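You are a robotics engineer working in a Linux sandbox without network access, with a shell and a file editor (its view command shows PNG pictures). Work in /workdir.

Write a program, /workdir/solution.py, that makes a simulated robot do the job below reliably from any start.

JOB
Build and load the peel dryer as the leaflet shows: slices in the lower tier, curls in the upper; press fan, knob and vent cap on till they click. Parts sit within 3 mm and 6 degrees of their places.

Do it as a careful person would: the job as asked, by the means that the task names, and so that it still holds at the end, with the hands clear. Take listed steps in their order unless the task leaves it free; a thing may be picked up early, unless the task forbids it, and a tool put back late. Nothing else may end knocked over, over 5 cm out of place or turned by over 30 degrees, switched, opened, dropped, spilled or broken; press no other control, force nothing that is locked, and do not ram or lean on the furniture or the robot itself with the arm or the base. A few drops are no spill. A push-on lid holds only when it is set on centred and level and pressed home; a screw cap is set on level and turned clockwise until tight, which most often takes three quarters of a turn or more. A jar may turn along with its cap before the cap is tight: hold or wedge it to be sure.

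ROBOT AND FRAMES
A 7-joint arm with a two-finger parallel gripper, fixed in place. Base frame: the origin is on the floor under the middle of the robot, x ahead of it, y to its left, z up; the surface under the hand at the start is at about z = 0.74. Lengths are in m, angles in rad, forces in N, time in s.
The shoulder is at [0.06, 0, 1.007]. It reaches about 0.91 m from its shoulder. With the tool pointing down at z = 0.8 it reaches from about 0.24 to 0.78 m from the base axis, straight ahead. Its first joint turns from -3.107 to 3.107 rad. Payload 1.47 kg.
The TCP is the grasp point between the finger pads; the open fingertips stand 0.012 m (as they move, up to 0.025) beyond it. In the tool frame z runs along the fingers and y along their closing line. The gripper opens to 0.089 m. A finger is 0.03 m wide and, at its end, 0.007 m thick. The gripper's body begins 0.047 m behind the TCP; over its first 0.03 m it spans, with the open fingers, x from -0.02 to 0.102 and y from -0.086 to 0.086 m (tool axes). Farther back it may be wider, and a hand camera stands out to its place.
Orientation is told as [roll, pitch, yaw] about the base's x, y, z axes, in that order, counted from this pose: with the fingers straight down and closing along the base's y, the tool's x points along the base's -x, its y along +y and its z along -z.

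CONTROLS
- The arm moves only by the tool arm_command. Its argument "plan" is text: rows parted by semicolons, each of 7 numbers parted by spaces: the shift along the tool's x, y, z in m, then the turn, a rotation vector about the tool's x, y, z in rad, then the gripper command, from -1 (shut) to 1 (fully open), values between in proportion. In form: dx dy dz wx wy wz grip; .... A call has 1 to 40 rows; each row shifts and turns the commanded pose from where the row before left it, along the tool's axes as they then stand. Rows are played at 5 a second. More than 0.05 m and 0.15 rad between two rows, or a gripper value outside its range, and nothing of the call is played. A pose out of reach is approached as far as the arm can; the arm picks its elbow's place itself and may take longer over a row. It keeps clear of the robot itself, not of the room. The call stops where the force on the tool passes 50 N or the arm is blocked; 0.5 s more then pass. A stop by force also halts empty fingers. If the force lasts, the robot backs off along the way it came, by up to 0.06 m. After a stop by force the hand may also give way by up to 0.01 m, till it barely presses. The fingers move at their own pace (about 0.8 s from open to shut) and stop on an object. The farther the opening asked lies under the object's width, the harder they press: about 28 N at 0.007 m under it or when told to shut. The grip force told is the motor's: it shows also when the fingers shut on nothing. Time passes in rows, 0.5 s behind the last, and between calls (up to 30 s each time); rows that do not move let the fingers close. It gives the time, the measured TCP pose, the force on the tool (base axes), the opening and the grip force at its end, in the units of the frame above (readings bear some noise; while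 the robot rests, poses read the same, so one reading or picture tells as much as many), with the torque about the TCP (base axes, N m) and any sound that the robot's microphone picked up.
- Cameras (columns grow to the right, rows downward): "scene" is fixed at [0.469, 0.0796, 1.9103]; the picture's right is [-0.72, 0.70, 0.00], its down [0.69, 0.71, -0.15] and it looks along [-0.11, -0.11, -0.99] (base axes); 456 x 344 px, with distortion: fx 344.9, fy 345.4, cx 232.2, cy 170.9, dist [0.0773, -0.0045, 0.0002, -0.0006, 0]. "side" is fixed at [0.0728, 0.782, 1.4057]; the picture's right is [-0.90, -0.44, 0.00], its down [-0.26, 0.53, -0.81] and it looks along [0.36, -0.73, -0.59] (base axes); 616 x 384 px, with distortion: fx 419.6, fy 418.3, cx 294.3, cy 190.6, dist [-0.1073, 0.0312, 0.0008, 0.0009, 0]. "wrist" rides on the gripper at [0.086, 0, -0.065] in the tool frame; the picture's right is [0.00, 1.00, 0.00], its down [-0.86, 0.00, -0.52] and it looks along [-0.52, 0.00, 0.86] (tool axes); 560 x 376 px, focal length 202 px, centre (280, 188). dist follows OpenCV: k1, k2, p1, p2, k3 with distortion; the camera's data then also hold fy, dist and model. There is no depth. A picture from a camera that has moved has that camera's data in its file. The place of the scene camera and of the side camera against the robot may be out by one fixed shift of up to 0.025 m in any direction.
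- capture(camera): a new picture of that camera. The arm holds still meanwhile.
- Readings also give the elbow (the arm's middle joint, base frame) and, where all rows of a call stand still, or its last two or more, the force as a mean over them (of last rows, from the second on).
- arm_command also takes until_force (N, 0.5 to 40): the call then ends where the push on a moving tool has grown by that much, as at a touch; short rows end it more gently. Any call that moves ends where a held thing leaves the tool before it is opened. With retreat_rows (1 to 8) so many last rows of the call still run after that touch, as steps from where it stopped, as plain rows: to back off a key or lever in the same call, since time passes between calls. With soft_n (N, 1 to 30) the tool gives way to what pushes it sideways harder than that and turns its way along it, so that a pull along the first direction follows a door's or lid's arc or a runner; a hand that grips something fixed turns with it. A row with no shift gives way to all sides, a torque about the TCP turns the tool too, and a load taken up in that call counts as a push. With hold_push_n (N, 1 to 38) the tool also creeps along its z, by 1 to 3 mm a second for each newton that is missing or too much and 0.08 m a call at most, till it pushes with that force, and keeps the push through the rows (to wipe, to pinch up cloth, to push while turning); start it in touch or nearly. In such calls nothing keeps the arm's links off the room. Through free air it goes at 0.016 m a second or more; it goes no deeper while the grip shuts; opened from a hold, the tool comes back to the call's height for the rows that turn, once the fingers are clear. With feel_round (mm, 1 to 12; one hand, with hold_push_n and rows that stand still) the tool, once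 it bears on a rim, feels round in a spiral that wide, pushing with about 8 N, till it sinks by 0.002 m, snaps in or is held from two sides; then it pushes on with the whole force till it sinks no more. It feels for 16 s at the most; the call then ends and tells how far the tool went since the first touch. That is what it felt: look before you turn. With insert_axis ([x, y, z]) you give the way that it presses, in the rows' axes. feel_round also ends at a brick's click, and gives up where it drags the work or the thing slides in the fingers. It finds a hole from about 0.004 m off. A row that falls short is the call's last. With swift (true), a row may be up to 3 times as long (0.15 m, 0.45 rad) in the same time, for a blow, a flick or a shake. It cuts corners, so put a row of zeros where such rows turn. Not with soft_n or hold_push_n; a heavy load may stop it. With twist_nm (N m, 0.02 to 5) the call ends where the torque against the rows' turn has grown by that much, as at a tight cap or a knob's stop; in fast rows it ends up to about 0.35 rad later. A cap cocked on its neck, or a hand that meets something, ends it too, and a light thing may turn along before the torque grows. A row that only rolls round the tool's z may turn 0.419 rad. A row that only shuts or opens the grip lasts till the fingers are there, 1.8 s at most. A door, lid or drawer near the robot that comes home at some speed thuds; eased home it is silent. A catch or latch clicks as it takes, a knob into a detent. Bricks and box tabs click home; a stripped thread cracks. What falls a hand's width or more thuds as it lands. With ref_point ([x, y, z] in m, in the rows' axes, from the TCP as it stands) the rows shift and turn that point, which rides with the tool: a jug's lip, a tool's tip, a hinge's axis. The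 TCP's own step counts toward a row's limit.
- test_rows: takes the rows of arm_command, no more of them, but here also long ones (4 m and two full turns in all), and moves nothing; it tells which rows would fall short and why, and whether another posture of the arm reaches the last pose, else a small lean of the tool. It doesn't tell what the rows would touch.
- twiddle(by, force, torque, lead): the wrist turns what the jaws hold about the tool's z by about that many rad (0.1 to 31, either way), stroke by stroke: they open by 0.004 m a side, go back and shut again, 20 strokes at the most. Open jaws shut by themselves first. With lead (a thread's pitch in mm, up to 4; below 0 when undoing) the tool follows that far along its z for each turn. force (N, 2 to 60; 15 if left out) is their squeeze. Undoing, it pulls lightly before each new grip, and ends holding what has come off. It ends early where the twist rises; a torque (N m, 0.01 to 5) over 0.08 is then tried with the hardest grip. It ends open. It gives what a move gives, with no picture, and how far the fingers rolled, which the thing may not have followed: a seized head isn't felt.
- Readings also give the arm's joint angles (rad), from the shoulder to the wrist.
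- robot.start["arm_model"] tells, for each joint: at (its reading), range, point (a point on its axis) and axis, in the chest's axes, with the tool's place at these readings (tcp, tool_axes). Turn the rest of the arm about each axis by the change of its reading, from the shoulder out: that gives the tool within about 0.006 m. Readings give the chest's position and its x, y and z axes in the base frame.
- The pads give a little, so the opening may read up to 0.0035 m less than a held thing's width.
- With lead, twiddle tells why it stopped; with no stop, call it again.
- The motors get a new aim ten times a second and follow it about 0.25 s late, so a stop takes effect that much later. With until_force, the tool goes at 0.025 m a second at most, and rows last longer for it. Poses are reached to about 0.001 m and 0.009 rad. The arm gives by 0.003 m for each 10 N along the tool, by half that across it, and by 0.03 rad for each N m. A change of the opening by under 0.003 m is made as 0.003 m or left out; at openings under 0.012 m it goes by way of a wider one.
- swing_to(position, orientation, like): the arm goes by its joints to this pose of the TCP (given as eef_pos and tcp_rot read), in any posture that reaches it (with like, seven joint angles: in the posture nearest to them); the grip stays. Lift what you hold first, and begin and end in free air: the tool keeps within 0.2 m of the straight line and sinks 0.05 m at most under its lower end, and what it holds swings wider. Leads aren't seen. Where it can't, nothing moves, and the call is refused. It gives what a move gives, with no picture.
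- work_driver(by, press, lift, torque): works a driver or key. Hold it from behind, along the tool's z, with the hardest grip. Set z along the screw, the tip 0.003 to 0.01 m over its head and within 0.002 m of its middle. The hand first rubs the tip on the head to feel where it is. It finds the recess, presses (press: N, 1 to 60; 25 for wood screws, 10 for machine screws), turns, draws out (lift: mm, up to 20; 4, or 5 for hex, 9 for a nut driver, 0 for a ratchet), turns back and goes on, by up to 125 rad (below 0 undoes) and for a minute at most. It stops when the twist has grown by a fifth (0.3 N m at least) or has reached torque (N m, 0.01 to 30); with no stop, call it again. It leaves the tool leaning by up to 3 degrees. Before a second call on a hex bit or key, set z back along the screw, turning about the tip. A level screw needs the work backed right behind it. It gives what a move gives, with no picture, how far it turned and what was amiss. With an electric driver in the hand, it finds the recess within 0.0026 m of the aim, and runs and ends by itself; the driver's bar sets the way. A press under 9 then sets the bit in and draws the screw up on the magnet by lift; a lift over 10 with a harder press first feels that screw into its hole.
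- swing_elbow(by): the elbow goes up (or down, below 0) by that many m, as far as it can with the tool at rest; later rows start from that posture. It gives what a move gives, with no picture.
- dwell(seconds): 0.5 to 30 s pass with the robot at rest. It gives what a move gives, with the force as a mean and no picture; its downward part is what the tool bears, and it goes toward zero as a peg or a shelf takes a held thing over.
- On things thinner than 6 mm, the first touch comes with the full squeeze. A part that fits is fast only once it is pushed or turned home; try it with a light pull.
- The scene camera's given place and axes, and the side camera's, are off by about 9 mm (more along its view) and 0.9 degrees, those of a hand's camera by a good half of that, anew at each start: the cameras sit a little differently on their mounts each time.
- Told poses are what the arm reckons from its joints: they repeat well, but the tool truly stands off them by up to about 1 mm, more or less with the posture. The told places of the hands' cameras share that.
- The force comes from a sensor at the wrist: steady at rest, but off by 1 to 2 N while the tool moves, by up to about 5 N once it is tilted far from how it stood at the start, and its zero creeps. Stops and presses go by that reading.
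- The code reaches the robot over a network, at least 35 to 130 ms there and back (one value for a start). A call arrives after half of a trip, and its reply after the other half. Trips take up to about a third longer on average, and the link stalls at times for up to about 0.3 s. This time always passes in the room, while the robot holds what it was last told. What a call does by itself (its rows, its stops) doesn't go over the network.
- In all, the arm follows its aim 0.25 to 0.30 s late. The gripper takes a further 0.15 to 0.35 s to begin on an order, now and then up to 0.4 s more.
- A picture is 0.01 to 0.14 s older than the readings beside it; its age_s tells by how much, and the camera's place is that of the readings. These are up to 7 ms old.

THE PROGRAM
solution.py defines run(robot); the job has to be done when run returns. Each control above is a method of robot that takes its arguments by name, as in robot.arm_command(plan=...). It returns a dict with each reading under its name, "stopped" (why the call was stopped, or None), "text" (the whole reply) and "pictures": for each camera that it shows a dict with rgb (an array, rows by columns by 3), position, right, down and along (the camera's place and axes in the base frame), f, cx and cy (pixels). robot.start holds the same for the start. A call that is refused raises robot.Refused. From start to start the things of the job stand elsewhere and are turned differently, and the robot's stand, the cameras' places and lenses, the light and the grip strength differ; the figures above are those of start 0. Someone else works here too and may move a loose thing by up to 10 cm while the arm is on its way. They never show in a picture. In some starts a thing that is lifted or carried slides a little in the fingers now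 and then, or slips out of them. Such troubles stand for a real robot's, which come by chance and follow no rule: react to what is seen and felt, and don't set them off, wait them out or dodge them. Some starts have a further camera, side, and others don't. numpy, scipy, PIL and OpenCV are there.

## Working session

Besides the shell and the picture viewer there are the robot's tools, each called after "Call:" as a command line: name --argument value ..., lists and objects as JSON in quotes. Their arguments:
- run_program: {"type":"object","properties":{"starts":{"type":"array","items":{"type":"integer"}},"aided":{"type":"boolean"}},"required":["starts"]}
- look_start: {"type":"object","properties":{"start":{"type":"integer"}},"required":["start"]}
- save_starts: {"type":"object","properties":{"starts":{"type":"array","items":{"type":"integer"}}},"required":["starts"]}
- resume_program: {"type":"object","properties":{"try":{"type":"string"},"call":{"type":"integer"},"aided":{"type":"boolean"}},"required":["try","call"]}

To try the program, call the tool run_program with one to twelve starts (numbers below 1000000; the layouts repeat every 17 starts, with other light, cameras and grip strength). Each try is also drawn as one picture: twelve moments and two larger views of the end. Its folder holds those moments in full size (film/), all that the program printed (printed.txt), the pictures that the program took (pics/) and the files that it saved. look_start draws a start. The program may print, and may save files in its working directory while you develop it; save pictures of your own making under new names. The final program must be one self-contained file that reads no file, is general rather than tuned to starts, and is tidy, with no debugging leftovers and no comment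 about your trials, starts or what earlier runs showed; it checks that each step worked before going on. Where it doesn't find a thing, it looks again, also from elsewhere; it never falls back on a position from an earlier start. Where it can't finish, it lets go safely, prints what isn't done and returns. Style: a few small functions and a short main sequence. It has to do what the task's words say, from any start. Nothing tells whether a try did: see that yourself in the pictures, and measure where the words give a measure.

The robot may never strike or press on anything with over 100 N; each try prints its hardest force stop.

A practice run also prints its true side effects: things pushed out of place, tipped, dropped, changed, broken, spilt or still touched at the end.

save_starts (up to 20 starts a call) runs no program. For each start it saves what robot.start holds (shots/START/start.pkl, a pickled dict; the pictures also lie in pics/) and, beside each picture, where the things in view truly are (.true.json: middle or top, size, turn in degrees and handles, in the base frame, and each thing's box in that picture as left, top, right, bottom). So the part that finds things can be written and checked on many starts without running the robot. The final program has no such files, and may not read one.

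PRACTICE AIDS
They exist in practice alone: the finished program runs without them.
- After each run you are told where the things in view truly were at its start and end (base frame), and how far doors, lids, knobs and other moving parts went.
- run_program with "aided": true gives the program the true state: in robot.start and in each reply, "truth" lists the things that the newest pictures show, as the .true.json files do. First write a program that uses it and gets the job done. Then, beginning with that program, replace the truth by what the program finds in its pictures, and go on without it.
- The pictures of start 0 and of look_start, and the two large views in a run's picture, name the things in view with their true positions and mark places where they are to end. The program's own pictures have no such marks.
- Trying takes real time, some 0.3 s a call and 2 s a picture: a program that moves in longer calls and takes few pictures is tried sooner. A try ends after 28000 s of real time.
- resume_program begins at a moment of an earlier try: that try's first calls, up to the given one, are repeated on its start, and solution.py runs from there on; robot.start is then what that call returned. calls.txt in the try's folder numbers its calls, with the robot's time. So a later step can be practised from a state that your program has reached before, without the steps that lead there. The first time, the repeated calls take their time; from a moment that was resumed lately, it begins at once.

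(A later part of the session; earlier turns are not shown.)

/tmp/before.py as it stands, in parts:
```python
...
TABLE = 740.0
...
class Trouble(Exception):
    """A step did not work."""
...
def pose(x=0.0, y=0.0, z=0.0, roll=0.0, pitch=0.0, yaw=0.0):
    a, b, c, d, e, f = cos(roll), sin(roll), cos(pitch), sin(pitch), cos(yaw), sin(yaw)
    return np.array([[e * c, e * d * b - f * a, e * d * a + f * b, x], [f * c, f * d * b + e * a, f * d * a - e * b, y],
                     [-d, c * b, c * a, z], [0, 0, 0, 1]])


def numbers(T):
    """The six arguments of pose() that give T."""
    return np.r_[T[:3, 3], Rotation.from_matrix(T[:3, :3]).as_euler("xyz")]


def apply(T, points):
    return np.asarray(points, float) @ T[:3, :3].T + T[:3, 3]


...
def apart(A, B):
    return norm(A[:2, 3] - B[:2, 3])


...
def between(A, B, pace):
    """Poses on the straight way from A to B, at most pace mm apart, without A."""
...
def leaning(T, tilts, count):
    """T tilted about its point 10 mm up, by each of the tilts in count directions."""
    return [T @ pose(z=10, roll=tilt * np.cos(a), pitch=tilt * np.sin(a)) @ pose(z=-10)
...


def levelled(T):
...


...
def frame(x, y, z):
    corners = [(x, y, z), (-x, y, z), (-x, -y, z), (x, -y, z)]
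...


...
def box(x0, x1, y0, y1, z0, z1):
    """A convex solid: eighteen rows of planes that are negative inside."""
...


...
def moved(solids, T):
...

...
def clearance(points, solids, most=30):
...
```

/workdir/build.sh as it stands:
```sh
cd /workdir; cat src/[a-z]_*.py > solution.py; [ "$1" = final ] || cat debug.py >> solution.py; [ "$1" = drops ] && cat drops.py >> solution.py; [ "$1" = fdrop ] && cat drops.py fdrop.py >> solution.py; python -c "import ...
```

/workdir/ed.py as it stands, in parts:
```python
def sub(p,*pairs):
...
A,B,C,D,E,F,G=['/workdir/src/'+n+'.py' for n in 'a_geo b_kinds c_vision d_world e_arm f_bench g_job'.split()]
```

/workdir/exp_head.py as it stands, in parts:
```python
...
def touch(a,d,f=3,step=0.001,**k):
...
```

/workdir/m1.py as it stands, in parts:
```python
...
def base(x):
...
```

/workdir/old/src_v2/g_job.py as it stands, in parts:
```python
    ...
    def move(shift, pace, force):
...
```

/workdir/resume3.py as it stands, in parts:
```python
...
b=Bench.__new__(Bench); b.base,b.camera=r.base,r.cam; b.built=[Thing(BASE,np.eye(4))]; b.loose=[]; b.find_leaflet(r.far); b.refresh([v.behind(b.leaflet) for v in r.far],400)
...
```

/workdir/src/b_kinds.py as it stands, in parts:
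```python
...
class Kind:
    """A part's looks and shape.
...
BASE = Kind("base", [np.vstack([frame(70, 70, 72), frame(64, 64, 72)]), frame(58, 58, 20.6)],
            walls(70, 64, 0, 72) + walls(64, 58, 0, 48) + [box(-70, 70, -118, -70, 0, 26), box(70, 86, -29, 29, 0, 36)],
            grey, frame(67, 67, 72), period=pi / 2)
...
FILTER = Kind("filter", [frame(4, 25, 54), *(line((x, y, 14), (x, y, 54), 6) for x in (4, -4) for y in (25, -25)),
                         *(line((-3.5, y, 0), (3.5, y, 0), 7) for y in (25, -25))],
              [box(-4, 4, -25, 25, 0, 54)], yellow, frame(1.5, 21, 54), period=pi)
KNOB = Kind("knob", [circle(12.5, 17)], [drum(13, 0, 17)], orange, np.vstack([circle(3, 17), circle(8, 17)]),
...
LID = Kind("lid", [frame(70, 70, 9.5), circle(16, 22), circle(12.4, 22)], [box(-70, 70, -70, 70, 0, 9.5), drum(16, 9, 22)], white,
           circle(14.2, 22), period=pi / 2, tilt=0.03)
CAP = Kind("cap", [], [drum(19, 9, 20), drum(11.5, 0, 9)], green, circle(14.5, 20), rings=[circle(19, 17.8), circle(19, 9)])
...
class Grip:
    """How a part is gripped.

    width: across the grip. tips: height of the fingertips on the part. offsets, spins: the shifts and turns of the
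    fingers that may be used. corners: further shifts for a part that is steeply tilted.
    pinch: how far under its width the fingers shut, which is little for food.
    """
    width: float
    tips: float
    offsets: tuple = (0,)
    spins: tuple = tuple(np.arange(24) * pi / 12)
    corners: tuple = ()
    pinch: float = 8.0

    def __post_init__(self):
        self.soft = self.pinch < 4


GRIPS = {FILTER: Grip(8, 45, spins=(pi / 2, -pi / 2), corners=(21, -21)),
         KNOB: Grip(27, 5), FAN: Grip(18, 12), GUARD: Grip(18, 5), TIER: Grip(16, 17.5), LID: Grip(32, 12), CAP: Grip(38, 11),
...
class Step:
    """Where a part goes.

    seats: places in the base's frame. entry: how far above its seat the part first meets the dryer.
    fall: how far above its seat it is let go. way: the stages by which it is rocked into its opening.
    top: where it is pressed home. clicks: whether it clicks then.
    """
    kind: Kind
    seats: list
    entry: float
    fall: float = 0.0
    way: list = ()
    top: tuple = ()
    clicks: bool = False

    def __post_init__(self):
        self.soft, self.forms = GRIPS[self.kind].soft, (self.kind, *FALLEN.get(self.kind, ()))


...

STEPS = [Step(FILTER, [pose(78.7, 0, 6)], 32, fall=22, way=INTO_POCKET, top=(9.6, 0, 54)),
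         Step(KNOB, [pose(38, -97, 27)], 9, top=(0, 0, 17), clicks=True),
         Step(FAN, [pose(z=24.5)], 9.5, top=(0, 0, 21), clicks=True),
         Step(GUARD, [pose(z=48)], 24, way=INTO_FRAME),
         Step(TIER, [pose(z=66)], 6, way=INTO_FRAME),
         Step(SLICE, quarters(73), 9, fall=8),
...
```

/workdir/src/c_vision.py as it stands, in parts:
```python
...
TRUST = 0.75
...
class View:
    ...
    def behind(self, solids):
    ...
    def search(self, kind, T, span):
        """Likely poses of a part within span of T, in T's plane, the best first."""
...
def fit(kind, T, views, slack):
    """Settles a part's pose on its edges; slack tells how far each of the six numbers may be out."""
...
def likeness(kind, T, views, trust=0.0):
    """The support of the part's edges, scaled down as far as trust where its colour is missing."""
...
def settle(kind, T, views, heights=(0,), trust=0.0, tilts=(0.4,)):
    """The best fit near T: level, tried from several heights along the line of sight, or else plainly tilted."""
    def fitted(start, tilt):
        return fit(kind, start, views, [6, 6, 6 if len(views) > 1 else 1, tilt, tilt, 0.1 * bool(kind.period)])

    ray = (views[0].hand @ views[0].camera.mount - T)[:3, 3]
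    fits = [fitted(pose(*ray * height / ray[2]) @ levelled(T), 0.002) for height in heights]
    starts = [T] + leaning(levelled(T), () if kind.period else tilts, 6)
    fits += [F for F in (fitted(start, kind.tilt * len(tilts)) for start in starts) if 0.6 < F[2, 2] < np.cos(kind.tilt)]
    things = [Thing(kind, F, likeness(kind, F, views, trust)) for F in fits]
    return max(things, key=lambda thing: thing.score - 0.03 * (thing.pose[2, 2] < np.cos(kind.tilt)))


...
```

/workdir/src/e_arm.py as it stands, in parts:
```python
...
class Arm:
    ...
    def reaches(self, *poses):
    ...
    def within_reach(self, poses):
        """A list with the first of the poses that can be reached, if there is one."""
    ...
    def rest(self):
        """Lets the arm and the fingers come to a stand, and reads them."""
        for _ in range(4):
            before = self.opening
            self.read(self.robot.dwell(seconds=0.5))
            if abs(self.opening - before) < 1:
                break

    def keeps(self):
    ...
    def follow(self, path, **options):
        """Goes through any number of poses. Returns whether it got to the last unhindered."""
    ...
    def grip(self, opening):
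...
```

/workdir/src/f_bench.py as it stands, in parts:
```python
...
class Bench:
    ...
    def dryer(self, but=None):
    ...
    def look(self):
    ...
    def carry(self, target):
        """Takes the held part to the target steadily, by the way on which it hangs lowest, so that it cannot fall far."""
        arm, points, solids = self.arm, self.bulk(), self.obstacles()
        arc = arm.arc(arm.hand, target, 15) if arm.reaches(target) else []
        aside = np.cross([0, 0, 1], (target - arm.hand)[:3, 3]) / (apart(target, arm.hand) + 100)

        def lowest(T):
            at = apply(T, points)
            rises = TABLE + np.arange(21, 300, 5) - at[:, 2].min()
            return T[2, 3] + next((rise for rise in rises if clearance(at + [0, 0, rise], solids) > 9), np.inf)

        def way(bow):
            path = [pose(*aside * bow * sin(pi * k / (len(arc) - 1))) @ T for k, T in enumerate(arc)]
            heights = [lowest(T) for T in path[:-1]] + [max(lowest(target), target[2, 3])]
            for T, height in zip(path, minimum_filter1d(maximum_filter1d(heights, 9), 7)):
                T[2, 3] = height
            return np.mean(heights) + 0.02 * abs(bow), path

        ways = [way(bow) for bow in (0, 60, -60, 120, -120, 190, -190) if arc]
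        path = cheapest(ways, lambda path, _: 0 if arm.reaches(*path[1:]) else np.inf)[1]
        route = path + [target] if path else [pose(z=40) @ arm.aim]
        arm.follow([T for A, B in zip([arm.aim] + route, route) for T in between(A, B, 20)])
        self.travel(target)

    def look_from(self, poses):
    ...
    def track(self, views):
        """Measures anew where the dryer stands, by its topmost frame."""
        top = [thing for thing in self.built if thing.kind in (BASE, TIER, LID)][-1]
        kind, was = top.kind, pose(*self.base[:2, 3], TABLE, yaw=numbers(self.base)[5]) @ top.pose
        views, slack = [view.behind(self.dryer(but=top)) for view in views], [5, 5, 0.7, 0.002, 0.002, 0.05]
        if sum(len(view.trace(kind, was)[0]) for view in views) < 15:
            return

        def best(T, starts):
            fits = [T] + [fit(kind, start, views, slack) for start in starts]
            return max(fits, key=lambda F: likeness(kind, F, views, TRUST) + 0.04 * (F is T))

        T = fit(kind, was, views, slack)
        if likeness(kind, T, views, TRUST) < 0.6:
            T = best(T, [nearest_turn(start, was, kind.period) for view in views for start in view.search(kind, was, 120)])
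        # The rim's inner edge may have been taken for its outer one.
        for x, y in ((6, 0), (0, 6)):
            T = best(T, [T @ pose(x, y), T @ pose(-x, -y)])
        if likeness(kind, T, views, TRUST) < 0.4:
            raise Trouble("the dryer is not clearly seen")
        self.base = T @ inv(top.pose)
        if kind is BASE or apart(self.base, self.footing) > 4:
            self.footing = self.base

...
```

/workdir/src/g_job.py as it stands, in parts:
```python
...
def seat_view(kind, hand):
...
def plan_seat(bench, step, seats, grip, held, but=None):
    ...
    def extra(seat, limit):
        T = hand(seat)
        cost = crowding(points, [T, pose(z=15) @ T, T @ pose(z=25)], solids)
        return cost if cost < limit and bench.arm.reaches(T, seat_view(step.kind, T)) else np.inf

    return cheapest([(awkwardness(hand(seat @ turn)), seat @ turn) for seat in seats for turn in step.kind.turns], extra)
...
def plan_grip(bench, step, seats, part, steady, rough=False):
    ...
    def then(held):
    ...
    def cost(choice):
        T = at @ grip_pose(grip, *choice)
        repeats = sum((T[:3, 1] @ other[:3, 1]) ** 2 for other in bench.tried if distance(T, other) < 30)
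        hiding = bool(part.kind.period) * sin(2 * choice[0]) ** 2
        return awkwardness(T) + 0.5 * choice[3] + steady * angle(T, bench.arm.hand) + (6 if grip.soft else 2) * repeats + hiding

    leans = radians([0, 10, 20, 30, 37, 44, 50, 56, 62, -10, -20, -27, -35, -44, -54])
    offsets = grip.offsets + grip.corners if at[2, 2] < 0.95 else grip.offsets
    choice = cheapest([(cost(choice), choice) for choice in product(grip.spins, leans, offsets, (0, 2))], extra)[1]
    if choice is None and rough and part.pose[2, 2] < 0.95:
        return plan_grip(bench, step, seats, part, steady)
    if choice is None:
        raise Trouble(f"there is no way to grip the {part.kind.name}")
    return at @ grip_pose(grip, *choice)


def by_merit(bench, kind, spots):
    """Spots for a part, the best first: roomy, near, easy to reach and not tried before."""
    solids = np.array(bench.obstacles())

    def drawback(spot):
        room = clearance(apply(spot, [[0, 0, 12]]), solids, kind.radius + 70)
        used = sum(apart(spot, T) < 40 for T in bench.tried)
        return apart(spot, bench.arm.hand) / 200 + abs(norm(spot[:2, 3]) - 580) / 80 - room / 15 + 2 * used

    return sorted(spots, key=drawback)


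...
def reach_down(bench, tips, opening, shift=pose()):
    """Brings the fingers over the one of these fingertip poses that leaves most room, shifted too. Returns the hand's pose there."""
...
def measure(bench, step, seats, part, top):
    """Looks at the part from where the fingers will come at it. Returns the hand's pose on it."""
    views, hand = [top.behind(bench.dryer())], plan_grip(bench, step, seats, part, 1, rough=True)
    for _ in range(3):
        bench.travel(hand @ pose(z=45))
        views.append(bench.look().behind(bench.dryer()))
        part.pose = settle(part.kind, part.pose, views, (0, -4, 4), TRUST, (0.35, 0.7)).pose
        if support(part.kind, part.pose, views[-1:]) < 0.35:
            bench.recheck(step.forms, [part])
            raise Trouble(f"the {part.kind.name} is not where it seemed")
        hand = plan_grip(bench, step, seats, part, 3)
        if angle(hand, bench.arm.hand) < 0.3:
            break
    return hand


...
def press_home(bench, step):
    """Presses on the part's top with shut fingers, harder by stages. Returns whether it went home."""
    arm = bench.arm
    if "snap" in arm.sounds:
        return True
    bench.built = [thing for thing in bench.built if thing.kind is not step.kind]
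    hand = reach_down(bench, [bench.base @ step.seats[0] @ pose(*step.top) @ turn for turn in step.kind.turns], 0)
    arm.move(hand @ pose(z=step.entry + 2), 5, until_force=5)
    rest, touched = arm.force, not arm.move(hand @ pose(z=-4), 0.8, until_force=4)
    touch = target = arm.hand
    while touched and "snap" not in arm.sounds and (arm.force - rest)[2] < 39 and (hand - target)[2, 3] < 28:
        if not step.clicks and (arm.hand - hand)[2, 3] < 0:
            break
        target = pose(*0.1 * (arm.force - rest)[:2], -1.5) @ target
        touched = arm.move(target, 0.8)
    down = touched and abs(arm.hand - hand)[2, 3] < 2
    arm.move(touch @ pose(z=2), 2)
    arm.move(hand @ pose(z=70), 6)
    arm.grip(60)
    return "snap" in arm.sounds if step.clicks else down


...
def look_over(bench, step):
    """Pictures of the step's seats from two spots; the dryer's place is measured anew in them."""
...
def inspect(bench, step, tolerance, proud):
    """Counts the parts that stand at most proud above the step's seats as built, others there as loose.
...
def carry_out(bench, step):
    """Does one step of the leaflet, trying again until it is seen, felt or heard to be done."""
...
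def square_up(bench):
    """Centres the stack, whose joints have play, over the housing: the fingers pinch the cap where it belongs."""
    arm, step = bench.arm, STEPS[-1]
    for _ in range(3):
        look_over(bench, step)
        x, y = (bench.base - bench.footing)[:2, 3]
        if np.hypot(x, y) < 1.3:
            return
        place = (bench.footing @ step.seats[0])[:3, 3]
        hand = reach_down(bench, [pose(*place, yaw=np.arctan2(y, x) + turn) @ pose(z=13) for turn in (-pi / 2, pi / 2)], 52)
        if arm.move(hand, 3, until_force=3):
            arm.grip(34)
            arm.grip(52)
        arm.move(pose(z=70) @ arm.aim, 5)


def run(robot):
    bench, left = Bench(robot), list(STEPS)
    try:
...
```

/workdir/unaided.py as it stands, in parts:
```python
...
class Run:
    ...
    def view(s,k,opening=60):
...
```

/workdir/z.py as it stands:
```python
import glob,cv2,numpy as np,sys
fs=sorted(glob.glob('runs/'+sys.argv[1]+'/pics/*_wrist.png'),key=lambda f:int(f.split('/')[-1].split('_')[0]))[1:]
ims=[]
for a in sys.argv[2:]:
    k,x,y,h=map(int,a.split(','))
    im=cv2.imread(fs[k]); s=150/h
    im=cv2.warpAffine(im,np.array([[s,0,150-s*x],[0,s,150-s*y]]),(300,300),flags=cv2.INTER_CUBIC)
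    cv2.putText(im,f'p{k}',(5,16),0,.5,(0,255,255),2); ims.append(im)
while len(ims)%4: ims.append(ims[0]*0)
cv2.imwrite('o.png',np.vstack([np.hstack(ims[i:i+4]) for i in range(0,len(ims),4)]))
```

```bash
cd /workdir && cat > t36.py <<'EOF'
from unaided import *
import sys
for line in open('m068.txt'):
    n,*v=line.split(); v=np.array(v,float); P=v[3:].reshape(-1,2)
    r=Run('068_start'+n); k=len(r.fs)-2; vs=[r.view(k,50),r.view(k+1,50)]
    cap=r.base@STEPS[-1].seats[0]
    L=fit(LID,r.base@pose(z=134),[x.behind(moved(CAP.solids,cap)) for x in vs],[5,5,.7,.002,.002,.05])
    out=[]
    for slack in ([4,4,.5,.002,.002,0],[4,4,2,.002,.002,0]):
        C=fit(CAP,L@pose(z=14),vs,slack); out+=[(C-cap)[:3,3].round(1),round(likeness(CAP,C,vs,TRUST),2)]
    print(n,'true cap-fan',P[14]-P[13],'cap-base',(P[14]-r.base[:2,3]).round(1),'lid',(L-r.base)[:2,3].round(1),'cap',*out,flush=True)
EOF
python t36.py
```

```text
219 true cap-fan [-3.  1.] cap-base [-3.6  1.3] lid [-2.5  0.3] cap [-3.   0.5 -1.2] 0.8 [-2.8  0.5 -0.7] 0.81
220 true cap-fan [-3. -2.] cap-base [-3. -2.] lid [-2.9 -3. ] cap [-1.7 -2.7 -0.9] 0.8 [-1.8 -2.7 -1.4] 0.8
221 true cap-fan [0. 0.] cap-base [ 0.5 -0.8] lid [-0.5 -1.1] cap [-0.3 -0.6 -0.8] 0.73 [-0.2 -0.6 -0.6] 0.74
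222 true cap-fan [2. 2.] cap-base [0.1 0.5] lid [ 0.7 -0.1] cap [ 1.   1.  -0.8] 0.7 [ 1.2  1.2 -0.2] 0.7
223 true cap-fan [-1.  0.] cap-base [-1.2 -0. ] lid [-0.8 -0. ] cap [-1.   0.3 -0.5] 0.69 [-1.   0.3 -0.2] 0.67
224 true cap-fan [0. 1.] cap-base [-0.4  1.2] lid [-0.4  0.1] cap [ 0.5  0.9 -0.9] 0.76 [ 0.5  0.9 -0.9] 0.76
225 true cap-fan [0. 0.] cap-base [ 1.5 -2.6] lid [ 0.6 -1.3] cap [ 0.7 -0.8 -0.8] 0.87 [ 0.7 -0.8 -0.9] 0.87
226 true cap-fan [-1.  1.] cap-base [-0.7 -0.8] lid [ 0.  -1.7] cap [-0.6 -1.6 -0.8] 0.66 [-0.6 -1.5 -0.4] 0.66
227 true cap-fan [0. 0.] cap-base [-0.4 -0.4] lid [-0.4 -0.7] cap [ 0.2 -0.3 -0.8] 0.63 [ 0.3 -0.3 -0.1] 0.65
228 true cap-fan [0. 0.] cap-base [ 0.4 -0.2] lid [ 0.3 -0.7] cap [-0.  -0.4 -1. ] 0.67 [ 0.1 -0.3 -0.5] 0.68
230 true cap-fan [0. 0.] cap-base [-1.3 -0.4] lid [-1.4 -0.9] cap [-1.3 -0.4 -1.1] 0.74 [-1.2 -0.4 -0.8] 0.74
```

```bash
cd /workdir; python z.py 068_start229 145,270,170,60 146,270,200,60 147,280,150,50 148,280,190,60 151,275,150,50 152,280,220,60 22,290,160,50 144,240,160,60
```

```text
(no output)
```

View /workdir/o.png

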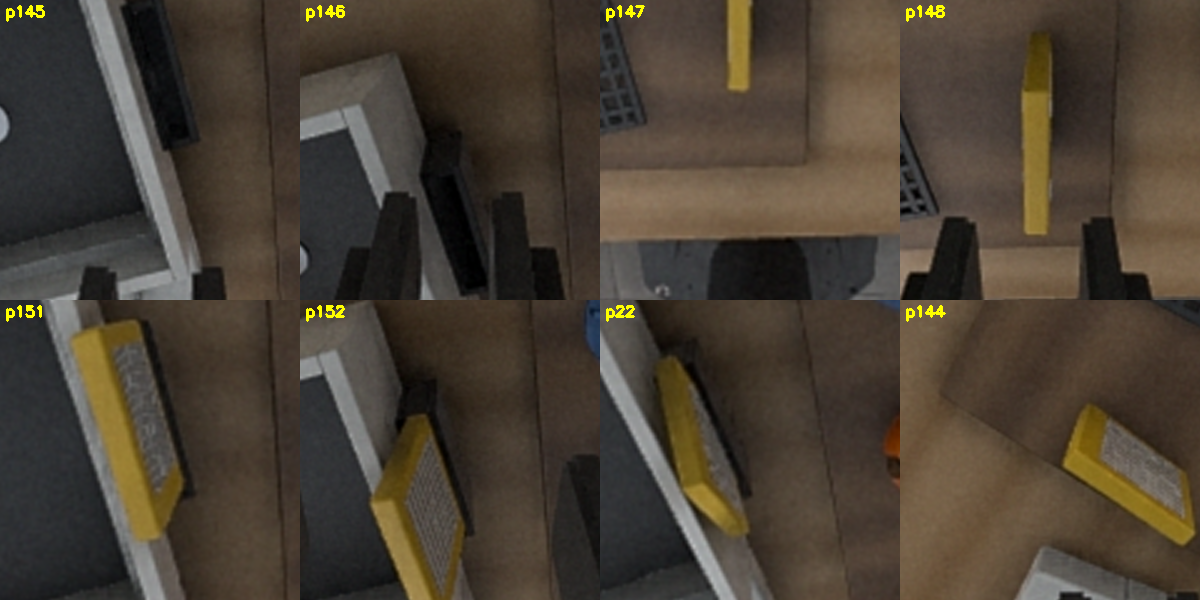

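```bash
cd /workdir && sed -n 28,60p src/b_kinds.py && cat > t37.py <<'EOF'
from unaided import *
def card(half,height):
    return [frame(4, half, height), *(line((x, y, 14), (x, y, height), 6) for x in (4, -4) for y in (half, -half)),
            *(line((-3.5, y, 0), (3.5, y, 0), 7) for y in (half, -half))]
SIDE=Kind("side",card(27,50),[box(-4,4,-27,27,0,50)],yellow,line((0,-19,12),(0,-19,32),10),period=2*pi,upright=pose(0,27,25,roll=pi/2),share=0.9)
r=Run('068_start229'); dry=moved(BASE.solids,r.base)
def test(ks,centre,op):
    vs=[r.view(k,op).behind(dry) for k in ks]
    spot=pose(*centre)
    for kind in (FILTER,SIDE):
        level=[pose(*centre[:2],h) for h in np.arange(TABLE,centre[2]+5,8)]
        out=[]
        for planes in (level,[T for p in level[::2] for T in leaning(p,(0.35,0.7),8)]):
            starts=[T for p,v in product(planes,vs) for T in v.search(kind,p,60)]
            starts.sort(key=lambda T:-likeness(kind,T,vs))
            f=sorted((settle(kind,T,vs) for T in starts[:6]),key=lambda t:-t.score)
            out+=[(round(t.score,2),(numbers(inv(r.base)@t.pose)*[1,1,1,57.3,57.3,57.3]).round().astype(int).tolist()) for t in f[:6:3]]
        print(ks,kind.name,*out,flush=True)
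P=lambda x,y,z:apply(r.base,[x,y,z])
test([21,22,23],P(78,0,56),60); test([24,25],P(78,0,56),24)
test([37,38,39],P(78,0,56),60)
test([51,52,53],P(78,0,56),60)
test([142,143,144],P(-140,-100,20),17); test([147,148],P(-140,-100,20),24)
test([10,11],np.array([882,133,760]),24)
EOF
time python t37.py
```

```text
def white(r, g, b):
    return grey(r, g, b) & (g > 0.6)


def dark(r, g, b):
    return grey(r, g, b) & (g < 0.6)


@dataclass(eq=False)
class Kind:
    """A part's looks and shape.

    rings: show only in its silhouette. fine: edges that show only from near by. outline: the level edge that is searched for.
    patch: points of its colour, of which this share must show it. period: the turn after which it looks the same, 0 if it is round.
    tilt: the least tilt that a fit can tell. upright: the part's own frame, if this is how it looks when it has fallen over.
    favour: what its edges count for against those of a plainer look.
    """
    name: str
    edges: list
    solids: list
    colour: object
    patch: np.ndarray
    rings: list = ()
    fine: list = ()
    outline: np.ndarray = None
    period: float = 0.0
    count: int = 1
    share: float = 0.8
    tilt: float = 0.14
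    upright: np.ndarray = field(default_factory=pose)
    favour: float = 1.0

[21, 22, 23] filter (np.float64(0.43), [72, -11, -2, 0, 0, 9]) (np.float64(0.17), [75, 16, -1, 0, 0, -16]) (np.float64(0.57), [80, 19, 28, 38, -3, -1]) (np.float64(0.48), [62, 4, 4, 18, 9, 11])
[21, 22, 23] side (np.float64(0.3), [74, 9, 6, 1, -9, -179]) (np.float64(0.16), [79, -32, 8, 0, 0, -160]) (np.float64(0.48), [64, 14, 30, -39, -13, -170]) (np.float64(0.36), [66, 15, 30, 40, 11, 9])
[24, 25] filter (np.float64(0.63), [78, -11, -2, 0, 0, -1]) (np.float64(0.58), [78, -4, 18, 0, 0, -2]) (np.float64(0.75), [80, 16, 25, 38, -2, -1]) (np.float64(0.63), [79, 15, 9, 38, -1, -1])
[24, 25] side (np.float64(0.6), [78, -1, 26, 0, 0, 178]) (np.float64(0.47), [76, -21, 37, 0, 0, 176]) (np.float64(0.82), [80, 15, 29, 39, -2, -1]) (np.float64(0.65), [80, 4, 17, -38, 2, 178])
[37, 38, 39] filter (np.float64(0.4), [75, 10, -6, 0, 0, -10]) (np.float64(0.22), [75, -16, 7, 0, 0, 16]) (np.float64(0.63), [80, 17, 29, 43, -1, -1]) (np.float64(0.47), [70, -7, 0, -19, 2, -9])
[37, 38, 39] side (np.float64(0.22), [74, -34, 22, 0, 0, -180]) (np.float64(0.16), [72, -42, 8, 0, 0, -178]) (np.float64(0.41), [57, -12, 5, 3, 18, 12]) (np.float64(0.25), [78, -22, 14, -41, -4, 0])
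[51, 52, 53] filter (np.float64(0.41), [74, -12, 1, 0, 0, 7]) (np.float64(0.19), [78, -15, 17, 0, 0, 12]) (np.float64(0.51), [63, 2, 4, 16, 9, 9]) (np.float64(0.42), [78, 6, 1, 16, -6, 3])
[51, 52, 53] side (np.float64(0.28), [76, -11, 15, 0, 0, -171]) (np.float64(0.21), [78, -14, 25, 0, 0, -171]) (np.float64(0.55), [66, 13, 30, -37, -10, -170]) (np.float64(0.39), [66, -16, 35, -4, -13, 180])
[142, 143, 144] filter (np.float64(0.65), [-141, -102, 5, 0, 0, -11]) (np.float64(0.65), [-141, -102, 5, 0, 0, -11]) (np.float64(0.55), [-126, -105, 6, 2, -16, -12]) (np.float64(0.49), [-155, -99, 7, 1, 16, -10])
[142, 143, 144] side (np.float64(0.3), [-140, -102, 8, 0, 0, -11]) (np.float64(0.18), [-139, -96, 25, 0, 0, -10]) (np.float64(0.25), [-123, -88, 30, -29, 28, 169]) (np.float64(0.17), [-118, -85, 19, -26, 26, 169])
[147, 148] filter (np.float64(0.75), [-140, -100, 7, 0, 0, -12]) (np.float64(0.71), [-140, -102, 4, 0, 0, -12]) (np.float64(0.7), [-140, -102, -1, 0, 0, -11]) (np.float64(0.61), [-137, -87, 15, 20, 1, -12])
[147, 148] side (np.float64(0.81), [-140, -102, 7, 0, 0, -12]) (np.float64(0.81), [-140, -102, 7, 0, 0, -12]) (np.float64(0.66), [-143, -114, 3, -15, 1, -11]) (np.float64(0.57), [-137, -82, 9, 44, 2, -12])
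[10, 11] filter (np.float64(0.8), [418, 14, 7, 0, 0, -9]) (np.float64(0.8), [418, 14, 7, 0, 0, -9]) (np.float64(0.8), [418, 14, 7, 0, 0, -9]) (np.float64(0.55), [413, -13, 32, -37, 2, -9])
[10, 11] side (np.float64(0.69), [418, 15, 6, 0, 0, 172]) (np.float64(0.6), [419, 16, 16, 0, 0, 172]) (np.float64(0.63), [414, 0, 18, 17, -3, 172]) (np.float64(0.59), [421, 31, 4, 21, 0, -9])
real	7m51.917s
user	7m52.018s
sys	0m0.156s
```

```bash
cd /workdir
grep -n "def between" -A8 src/a_geo.py; grep -n "def cheapest" -A12 src/a_geo.py; grep -n "def clearance" -A12 src/a_geo.py; grep -n "def levelled" -A6 src/a_geo.py; head -22 src/a_geo.py; cat ed.py
```

```text
68:def between(A, B, pace):
69-    """Poses on the straight way from A to B, at most pace mm apart, without A."""
70-    change, poses = twist(A, B), []
71-    count = int(max(distance(A, B) / pace, angle(A, B) / min(0.05, pace / 80))) + 1
72-    for k in range(1, count + 1):
73-        T = pose(*change[:3] * k / count)
74-        T[:3, :3] = Rotation.from_rotvec(change[3:] * k / count).as_matrix()
75-        poses.append(A @ T)
76-    return poses
89:def cheapest(options, extra):
90-    """Of (cost, choice) pairs, the one that is cheapest with the extra cost added."""
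91-    best = (np.inf, None)
92-    for cost, choice in sorted(options, key=lambda option: option[0]):
93-        if cost >= best[0]:
94-            break
95-        best = min(best, (cost + extra(choice, best[0] - cost), choice), key=lambda option: option[0])
96-    return best
97-
98-
99-def line(a, b, count=16):
100-    """Points along an edge, each followed by the edge's direction."""
101-    a, b = np.array(a, float), np.array(b, float)
140:def clearance(points, solids, most=30):
141-    solids = nearby(solids, points, most).astype(np.float32)
142-    return (solids[..., :3] @ points.T.astype(np.float32) + solids[..., 3:]).max(axis=1).min(initial=most)
143-
144-
145-def hidden(points, eye, solids):
146-    """Which points the solids hide from the eye."""
147-    solids = nearby(solids, np.vstack([points, eye]), 0)
148-    here, there = solids[..., :3] @ points.T + solids[..., 3:] + 0.4, solids @ np.r_[eye, 1][:, None] + 0.4
149-    crossing = here / (here - there - 1e-9)
150-    return (np.where(there < here, crossing, 0).max(axis=1) < np.where(there >= here, crossing, 1).min(axis=1)).any(axis=0)
151-
152-
85:def levelled(T):
86-    return pose(*apply(T, [0, 0, 10]), yaw=numbers(T)[5]) @ pose(z=-10)
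87-
88-
89-def cheapest(options, extra):
90-    """Of (cost, choice) pairs, the one that is cheapest with the extra cost added."""
91-    best = (np.inf, None)
"""Builds and loads the peel dryer, guided by the hand camera and by touch.

Lengths are in mm. A pose is a 4x4 matrix. The hand's frame has z up along the fingers, y along their closing
line and the camera on its -x side; a part's frame lies at the middle of its underside.
"""
from contextlib import suppress
from copy import copy
from dataclasses import dataclass, field
from functools import cache
from itertools import combinations_with_replacement, islice, product
from math import cos, sin

import cv2
import numpy as np
from numpy import pi, radians
from numpy.linalg import inv, norm
from scipy.ndimage import maximum_filter1d, minimum_filter1d
from scipy.optimize import least_squares
from scipy.spatial.transform import Rotation

TABLE = 740.0
SHOULDER = np.array([60.0, 0.0])
def sub(p,*pairs):
    s=open(p).read()
    for a,b in zip(pairs[::2],pairs[1::2]):
        assert s.count(a)==1,(p,a,s.count(a)); s=s.replace(a,b)
    open(p,'w').write(s)
def cut(p,a,b,new):
    s=open(p).read(); i=s.index(a); j=s.index(b,i) if b else len(s); open(p,'w').write(s[:i]+new+s[j:])
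A,B,C,D,E,F,G=['/workdir/src/'+n+'.py' for n in 'a_geo b_kinds c_vision d_world e_arm f_bench g_job'.split()]
```

```bash
cd /workdir && cat > p.py <<'EOF'
from ed import *
sub(B,'''    favour: what its edges count for against those of a plainer look.
''','''    favour: what its edges count for against those of a plainer look. lookalikes: turns that leave its outline nearly the same.
''','''    favour: float = 1.0
''','''    favour: float = 1.0
    lookalikes: list = ()
''','''[box(-4, 4, -25, 25, 0, 54)], yellow, frame(1.5, 21, 54), period=pi)''','''[box(-4, 4, -25, 25, 0, 54)], yellow, frame(1.5, 21, 54), period=pi,
              lookalikes=[pose(z=27, roll=roll) @ pose(z=-27) for roll in (pi / 2, -pi / 2)])''',
'''offsets, spins: the shifts and turns of the
    fingers that may be used.''','''offsets, spins, rises: the shifts, turns and
    changes of height that may be used.''',
'''    corners: tuple = ()
''','''    rises: tuple = (0, 2)
    corners: tuple = ()
''','spins=(pi / 2, -pi / 2), corners','spins=(pi / 2, -pi / 2), rises=(0, 2, -12), corners',
'''    top: where it is pressed home. clicks: whether it clicks then.
''','''    top: where it is pressed home. clicks: whether it clicks then. lean: how far the hand may lean as it sets the part in.
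''','''    clicks: bool = False
''','''    clicks: bool = False
    lean: float = pi / 2
''','top=(9.6, 0, 54)),','top=(9.6, 0, 54), lean=0.4),')
sub(C,'''    starts = [T] + leaning(levelled(T), () if kind.period else tilts, 6)
''','''    starts = [T] + [T @ turn for turn in kind.lookalikes] + leaning(levelled(T), () if kind.period else tilts, 6)
''','if 0.6 < F[2, 2]','if 0.5 < F[2, 2]')
sub(F,'''        """Takes the held part to the target steadily, by the way on which it hangs lowest, so that it cannot fall far."""
''','''        """Takes the held part to the target steadily, by the way on which it hangs lowest, so that it cannot fall far.

        From close by the dryer, where the part may have been knocked askew, the hand goes slowly and stops at a touch.
        """
''','''        arm.follow([T for A, B in zip([arm.aim] + route, route) for T in between(A, B, 20)])
''','''        wary = clearance(apply(arm.hand, points), self.dryer()) < 20
        pace, options = (4, {"until_force": 15}) if wary else (20, {})
        if not arm.follow([T for A, B in zip([arm.aim] + route, route) for T in between(A, B, pace)], **options):
            arm.move(pose(z=50) @ arm.aim, 4, until_force=15)
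            raise Trouble("the way was blocked")
''','apart(self.base, self.footing) > 4:','apart(self.base, self.footing) > 7:')
sub(G,'''        return cost if cost < limit and bench.arm.reaches(T, seat_view(step.kind, T)) else np.inf
''','''        return cost if cost < limit and T[2, 2] > cos(step.lean) and bench.arm.reaches(T, seat_view(step.kind, T)) else np.inf
''','offsets, (0, 2))]','offsets, grip.rises)]',
'''    """Spots for a part, the best first: roomy,''','''    """Spots for a part outside the dryer, the best first: roomy,''',
'    return sorted(spots, key=drawback)','    return sorted((spot for spot in spots if apart(spot, bench.base) > 100), key=drawback)',
'''    bench.built = [thing for thing in bench.built if thing.kind is not step.kind]
''','''    bench.built, bench.loose = ([thing for thing in things if thing.kind not in step.forms] for things in (bench.built, bench.loose))
''','''    for _ in range(3):
        look_over(bench, step)
        x, y = (bench.base - bench.footing)[:2, 3]
        if np.hypot(x, y) < 1.3:
            return
        place = (bench.footing @ step.seats[0])[:3, 3]
        hand = reach_down(bench, [pose(*place, yaw''','''    for _ in range(4):
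        views, place = look_over(bench, step), bench.footing @ step.seats[0]
        x, y = (fit(CAP, bench.base @ step.seats[0], views, [4, 4, 1, 0.002, 0.002, 0]) - place)[:2, 3]
        if np.hypot(x, y) < 1.3:
            return
        hand = reach_down(bench, [pose(*place[:3, 3], yaw''','''        arm.move(pose(z=70) @ arm.aim, 5)


def run''','''        arm.move(pose(z=70) @ arm.aim, 5)
    raise Trouble("the stack does not stay in the middle")


def run''')
EOF
python p.py; grep -n "Grip(" src/b_kinds.py | cut -c1-170; sed -n '/^def square_up/,/^def run/p' src/g_job.py
```

```text
138:GRIPS = {FILTER: Grip(8, 45, spins=(pi / 2, -pi / 2), rises=(0, 2, -12), corners=(21, -21)),
139:         KNOB: Grip(27, 5), FAN: Grip(18, 12), GUARD: Grip(18, 5), TIER: Grip(16, 17.5), LID: Grip(32, 12), CAP: Grip(38, 11),
140:         SLICE: Grip(49, 1.5, (11, -11), pinch=2), CURL: Grip(39.5, 6.5, (7, -7), pinch=2)}
144:                  upright=pose(-27, 0, 4, pitch=pi / 2)): Grip(50, 2, (0, 17, -17), (0, pi))},
145:    KNOB: {KNOB.inverted(17, [circle(13.3, 0), circle(3.2, 0)], circle(8, 17)): Grip(27, 4),
146:           KNOB.lying(13.3, 8.5, 8.5, [circle(12.5, 17), circle(13.3, 0)], pi): Grip(27, 4, (0, 6, -6), (0, pi))},
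147:    FAN: {FAN.inverted(20.7, [circle(29.2, 0), circle(3.2, 0, 20)], circle(15, 20.7)): Grip(58, 10)},
148:    CURL: {CURL.lying(20, 10.3, 10.3, [circle(16, 20.3), circle(16, 0.3)], pi): Grip(39.5, 6, (0, 4, -4), (0, pi), pinch=2)},
149:    CAP: {CAP.inverted(20, [circle(19, 9), circle(11.5, 0)], circle(15.5, 11)): Grip(38, 2),
150:          CAP.lying(19, 13.5, 4.5, [circle(19, 9), circle(11.5, 0)], 2 * pi): Grip(38, 7, (0, 6, -6), (0, pi))}}
def square_up(bench):
    """Centres the stack, whose joints have play, over the housing: the fingers pinch the cap where it belongs."""
    arm, step = bench.arm, STEPS[-1]
    for _ in range(4):
        views, place = look_over(bench, step), bench.footing @ step.seats[0]
        x, y = (fit(CAP, bench.base @ step.seats[0], views, [4, 4, 1, 0.002, 0.002, 0]) - place)[:2, 3]
        if np.hypot(x, y) < 1.3:
            return
        hand = reach_down(bench, [pose(*place[:3, 3], yaw=np.arctan2(y, x) + turn) @ pose(z=13) for turn in (-pi / 2, pi / 2)], 52)
        if arm.move(hand, 3, until_force=3):
            arm.grip(34)
            arm.grip(52)
        arm.move(pose(z=70) @ arm.aim, 5)
    raise Trouble("the stack does not stay in the middle")


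def run(robot):
```

```bash
cd /workdir && python - <<'EOF'
from ed import *
sub(F,'(4, {"until_force": 15})','(4, {"until_force": 25})','arm.move(pose(z=50) @ arm.aim, 4, until_force=15)','arm.move(pose(z=50) @ arm.aim, 4, until_force=25)')
EOF
awk 'length>135' src/*.py; cat > x3.py <<'EOF'
def main(b):
    carry_out(b, STEPS[0])
EOF
python resume3.py 068_start229 0 x3.py; python undefined.py
```

```text
undefined set()
unused set()
```

Call:
resume_program --try "068_start229" --call 30

```text
start 229: the program ran to its end; ended at 197 s after 92 calls; force stops 0; side effects: none; picture: runs/078_start229/film.png
truly, at the start (base frame, m): peel dryer base middle [0.531, 0.344, 0.776], turned -36.0 degrees; air filter middle [0.883, 0.132, 0.775], turned -45.0 degrees; fan guard middle [0.278, 0.452, 0.756], turned -35.0 degrees; drying tier middle [0.168, 0.581, 0.768], turned -44.0 degrees; mandarin slice middle [0.565, 0.161, 0.759], turned -45.0 degrees; mandarin slice middle [0.622, 0.104, 0.759], turned -45.0 degrees; mandarin slice middle [0.678, 0.047, 0.759], turned -45.0 degrees; mandarin slice middle [0.735, -0.009, 0.759], turned -45.0 degrees; drying tier middle [0.45, 0.523, 0.768], turned -45.0 degrees; peel curl middle [0.64, 0.235, 0.759], turned -45.0 degrees; peel curl middle [0.672, 0.157, 0.759], turned -54.0 degrees; peel curl middle [0.642, -0.014, 0.759], turned 37.0 degrees; peel curl middle [0.733, 0.188, 0.759], turned -81.0 degrees; dryer lid middle [0.312, 0.668, 0.759], turned 127.0 degrees; fan middle [0.703, 0.288, 0.758], turned 168.0 degrees; vent cap middle [0.796, 0.25, 0.758], turned -4.0 degrees
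truly, at the end (base frame, m): peel dryer base middle [0.531, 0.344, 0.776], turned -36.0 degrees; air filter middle [0.601, 0.322, 0.773], turned -36.0 degrees; fan guard middle [0.278, 0.452, 0.756], turned -35.0 degrees; drying tier middle [0.168, 0.581, 0.768], turned -44.0 degrees; mandarin slice middle [0.565, 0.161, 0.759], turned -45.0 degrees; mandarin slice middle [0.622, 0.104, 0.759], turned -45.0 degrees; mandarin slice middle [0.678, 0.047, 0.759], turned -45.0 degrees; mandarin slice middle [0.735, -0.009, 0.759], turned -45.0 degrees; drying tier middle [0.45, 0.523, 0.768], turned -45.0 degrees; peel curl middle [0.64, 0.235, 0.759], turned -45.0 degrees; peel curl middle [0.672, 0.157, 0.759], turned -54.0 degrees; peel curl middle [0.642, -0.014, 0.759], turned 37.0 degrees; peel curl middle [0.733, 0.188, 0.759], turned -81.0 degrees; dryer lid middle [0.312, 0.668, 0.759], turned 127.0 degrees; fan middle [0.703, 0.288, 0.758], turned 168.0 degrees; vent cap middle [0.796, 0.25, 0.758], turned -4.0 degrees
Trying again: the filter has to be set down and gripped anew.
```

```bash
cd /workdir && cat runs/078_start229/log.txt | grep -v "^    pic\|move (0.8,) {} \|move (1,) " | cut -c1-200; cat > x3.py <<'EOF'
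def main(b):
    step=STEPS[0]; b.loose=[t for t in b.loose if t.kind is not FILTER]
    inspect(b, step, 1.4, step.entry)
    carry_out(b, STEPS[0])
    b.look_from(b.arm.within_reach(b.base @ pose(78,0,50) @ pose(yaw=yaw,pitch=0.5) @ pose(z=110) for yaw in (pi,2.5,-2.5,2,-2)))
EOF
python resume3.py 068_start229 0 x3.py
```

```text
STEP filter
  take call 0
    grip plan [-0.0, -8.0, 61.2, -0.0, -44.0, 90.0] part [881.9, 133.6, 747.9, 0.0, 0.0, -45.2] cpu 0.3
    loose [('knob', 902, 208, 740, 0, 0.69), ('fan', 702, 289, 749, 0, 0.64), ('filter', 889, 139, 740, 0, 0.64), ('cap', 795, 250, 749, 0, 0.58)]
      grip 24 -> 24.0 0.0
    grip plan [0.0, -8.0, 61.2, 0.0, -44.0, 90.0] part [888.8, 138.9, 740.3, -0.0, -0.0, -44.9] cpu 0.3
    grip plan [-0.0, -8.0, 61.2, 0.0, -44.0, 90.0] part [888.6, 138.7, 740.4, -0.0, -0.0, -45.3] cpu 0.3
      move (2.5,) {'until_force': 5} True left [0.7, -0.3, 0.3] F [-0.9, 0.2, 1.1]
      grip 0.0 -> 7.9 27.5
  seat_part call 11
   !! seat_part the filter has to be set down and gripped anew
  recover call 11
    rest [801.8, 154.7, 821.8, 0.0, -43.9, 60.0] part tilt 0
      drift [0.2, -0.4, -0.5] [-0.06, -0.0, 0.1, 0.01, -0.1, -0.04, 0.04]
      heard None stopped stopped in row 40: the force on the tool changed by as much as was asked; the commanded pose now lies on the row's line, as far along as the tool got [-0.5, -0.2, 2.0] [-0.07,
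      move (0.6,) {'until_force': 2.5} False left [0.3, 0.3, -3.7] F [-0.5, -0.2, 2.0]
  let_go call 14
      grip 17 -> 16.7 0.1
    hunt [806.3, 161.0, 750.7] [('filter', [800.9, 154.6, 748.0, -0.0, 0.0, -30.7], 0.8)] TRUE []
    track base [0.1, -0.5, 0.4, 0.1, 0.1, -0.0] 0.89
  inspect 0 built; awry [] loose [] true []
  take call 32
    grip plan [-0.0, 1.5, 75.4, 0.0, 20.0, -90.0] part [800.9, 154.6, 748.0, -0.0, 0.0, -30.7] cpu 0.3
    loose [('slice', 620, 104, 755, 8, 0.89), ('slice', 564, 161, 755, 0, 0.83), ('cap', 795, 250, 748, 17, 0.78), ('knob', 902, 208, 740, 0, 0.77), ('curl', 638, 236, 748, 0, 0.77), ('curl', 731, 189
      grip 24 -> 24.0 0.1
    grip plan [-0.0, 1.5, 75.4, 0.0, 20.0, -90.0] part [800.9, 154.6, 748.0, -0.0, 0.0, -30.7] cpu 0.2
    grip plan [-0.0, 1.5, 75.4, 0.0, 20.0, -90.0] part [801.5, 154.3, 747.6, -0.0, 0.0, -30.9] cpu 0.2
      move (2.5,) {'until_force': 5} True left [0.0, -0.3, -0.7] F [-0.2, 0.2, 0.7]
      grip 0.0 -> 7.9 28.2
  seat_part call 43
      drift [0.2, 0.4, -0.5] [0.03, 0.0, -0.04, -0.0, 0.02, 0.01, -0.02]
    held [-0.0, 0.0, -0.0] [0.0, 0.0, 0.0] 1.0 open 7.9 28.2 true 
    track base [0.6, 0.1, -0.2, -0.0, -0.0, -0.1] 0.85
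      move (5,) {'until_force': 4} True left [-0.1, -0.0, -0.3] F [-0.4, 0.3, 0.4]
    held [-0.0, 0.0, -0.0] [0.0, 0.0, 0.0] 1.0 open 7.9 27.7 true 
    track base [-0.0, -0.1, -0.0, 0.0, 0.0, 0.1] 0.89
      move (0.5,) {'until_force': 2.5} True left [-1.2, -0.1, -0.4] F [0.0, 0.0, 0.5]
      heard None stopped stopped in row 9: the force on the tool changed by as much as was asked; the commanded pose now lies on the row's line, as far along as the tool got [0.3, 0.2, 1.5] [0.0, -0.0
      move (0.6,) {'until_force': 3} False left [-0.4, -0.3, -8.1] F [0.3, 0.2, 1.5]
      move (0.8,) {'until_force': 16} True left [0.1, 0.7, -6.7] F [-1.3, 0.3, 8.5]
    lower 0 True [1.0, 0.1, 24.5, 0.5, -0.2, -0.1]
  let_go call 61
      grip 17 -> 16.7 0.1
  press_home call 64
      grip 0 -> 0.0 22.7
      move (5,) {'until_force': 5} True left [0.1, -0.0, 0.1] F [0.4, -0.1, 0.3]
      heard None stopped stopped in row 16: the force on the tool changed by as much as was asked; the commanded pose now lies on the row's line, as far along as the tool got [-0.5, -0.6, 1.7] [0.01, 
      move (0.8,) {'until_force': 4} False left [-0.4, 0.3, -29.0] F [-0.5, -0.6, 1.7]
      grip 60 -> 60.5 0.1
  pressed True  max 11.4
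```

Call:
resume_program --try "068_start229" --call 89

```text
start 229: the program ran to its end; ended at 436 s after 128 calls; force stops 0; side effects: none; picture: runs/079_start229/film.png
truly, at the start (base frame, m): peel dryer base middle [0.531, 0.344, 0.776], turned -36.0 degrees; air filter middle [0.883, 0.132, 0.775], turned -45.0 degrees; fan guard middle [0.278, 0.452, 0.756], turned -35.0 degrees; drying tier middle [0.168, 0.581, 0.768], turned -44.0 degrees; mandarin slice middle [0.565, 0.161, 0.759], turned -45.0 degrees; mandarin slice middle [0.622, 0.104, 0.759], turned -45.0 degrees; mandarin slice middle [0.678, 0.047, 0.759], turned -45.0 degrees; mandarin slice middle [0.735, -0.009, 0.759], turned -45.0 degrees; drying tier middle [0.45, 0.523, 0.768], turned -45.0 degrees; peel curl middle [0.64, 0.235, 0.759], turned -45.0 degrees; peel curl middle [0.672, 0.157, 0.759], turned -54.0 degrees; peel curl middle [0.642, -0.014, 0.759], turned 37.0 degrees; peel curl middle [0.733, 0.188, 0.759], turned -81.0 degrees; dryer lid middle [0.312, 0.668, 0.759], turned 127.0 degrees; fan middle [0.703, 0.288, 0.758], turned 168.0 degrees; vent cap middle [0.796, 0.25, 0.758], turned -4.0 degrees
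truly, at the end (base frame, m): peel dryer base middle [0.531, 0.344, 0.776], turned -36.0 degrees; air filter middle [0.601, 0.322, 0.773], turned -36.0 degrees; fan guard middle [0.278, 0.452, 0.756], turned -35.0 degrees; drying tier middle [0.168, 0.581, 0.768], turned -44.0 degrees; mandarin slice middle [0.565, 0.161, 0.759], turned -45.0 degrees; mandarin slice middle [0.622, 0.104, 0.759], turned -45.0 degrees; mandarin slice middle [0.678, 0.047, 0.759], turned -45.0 degrees; mandarin slice middle [0.735, -0.009, 0.759], turned -45.0 degrees; drying tier middle [0.45, 0.523, 0.768], turned -45.0 degrees; peel curl middle [0.64, 0.235, 0.759], turned -45.0 degrees; peel curl middle [0.672, 0.157, 0.759], turned -54.0 degrees; peel curl middle [0.642, -0.014, 0.759], turned 37.0 degrees; peel curl middle [0.733, 0.188, 0.759], turned -81.0 degrees; dryer lid middle [0.312, 0.668, 0.759], turned 127.0 degrees; fan middle [0.703, 0.288, 0.758], turned 168.0 degrees; vent cap middle [0.796, 0.25, 0.758], turned -4.0 degrees
Trying again: the filter has to be set down and gripped anew.
```

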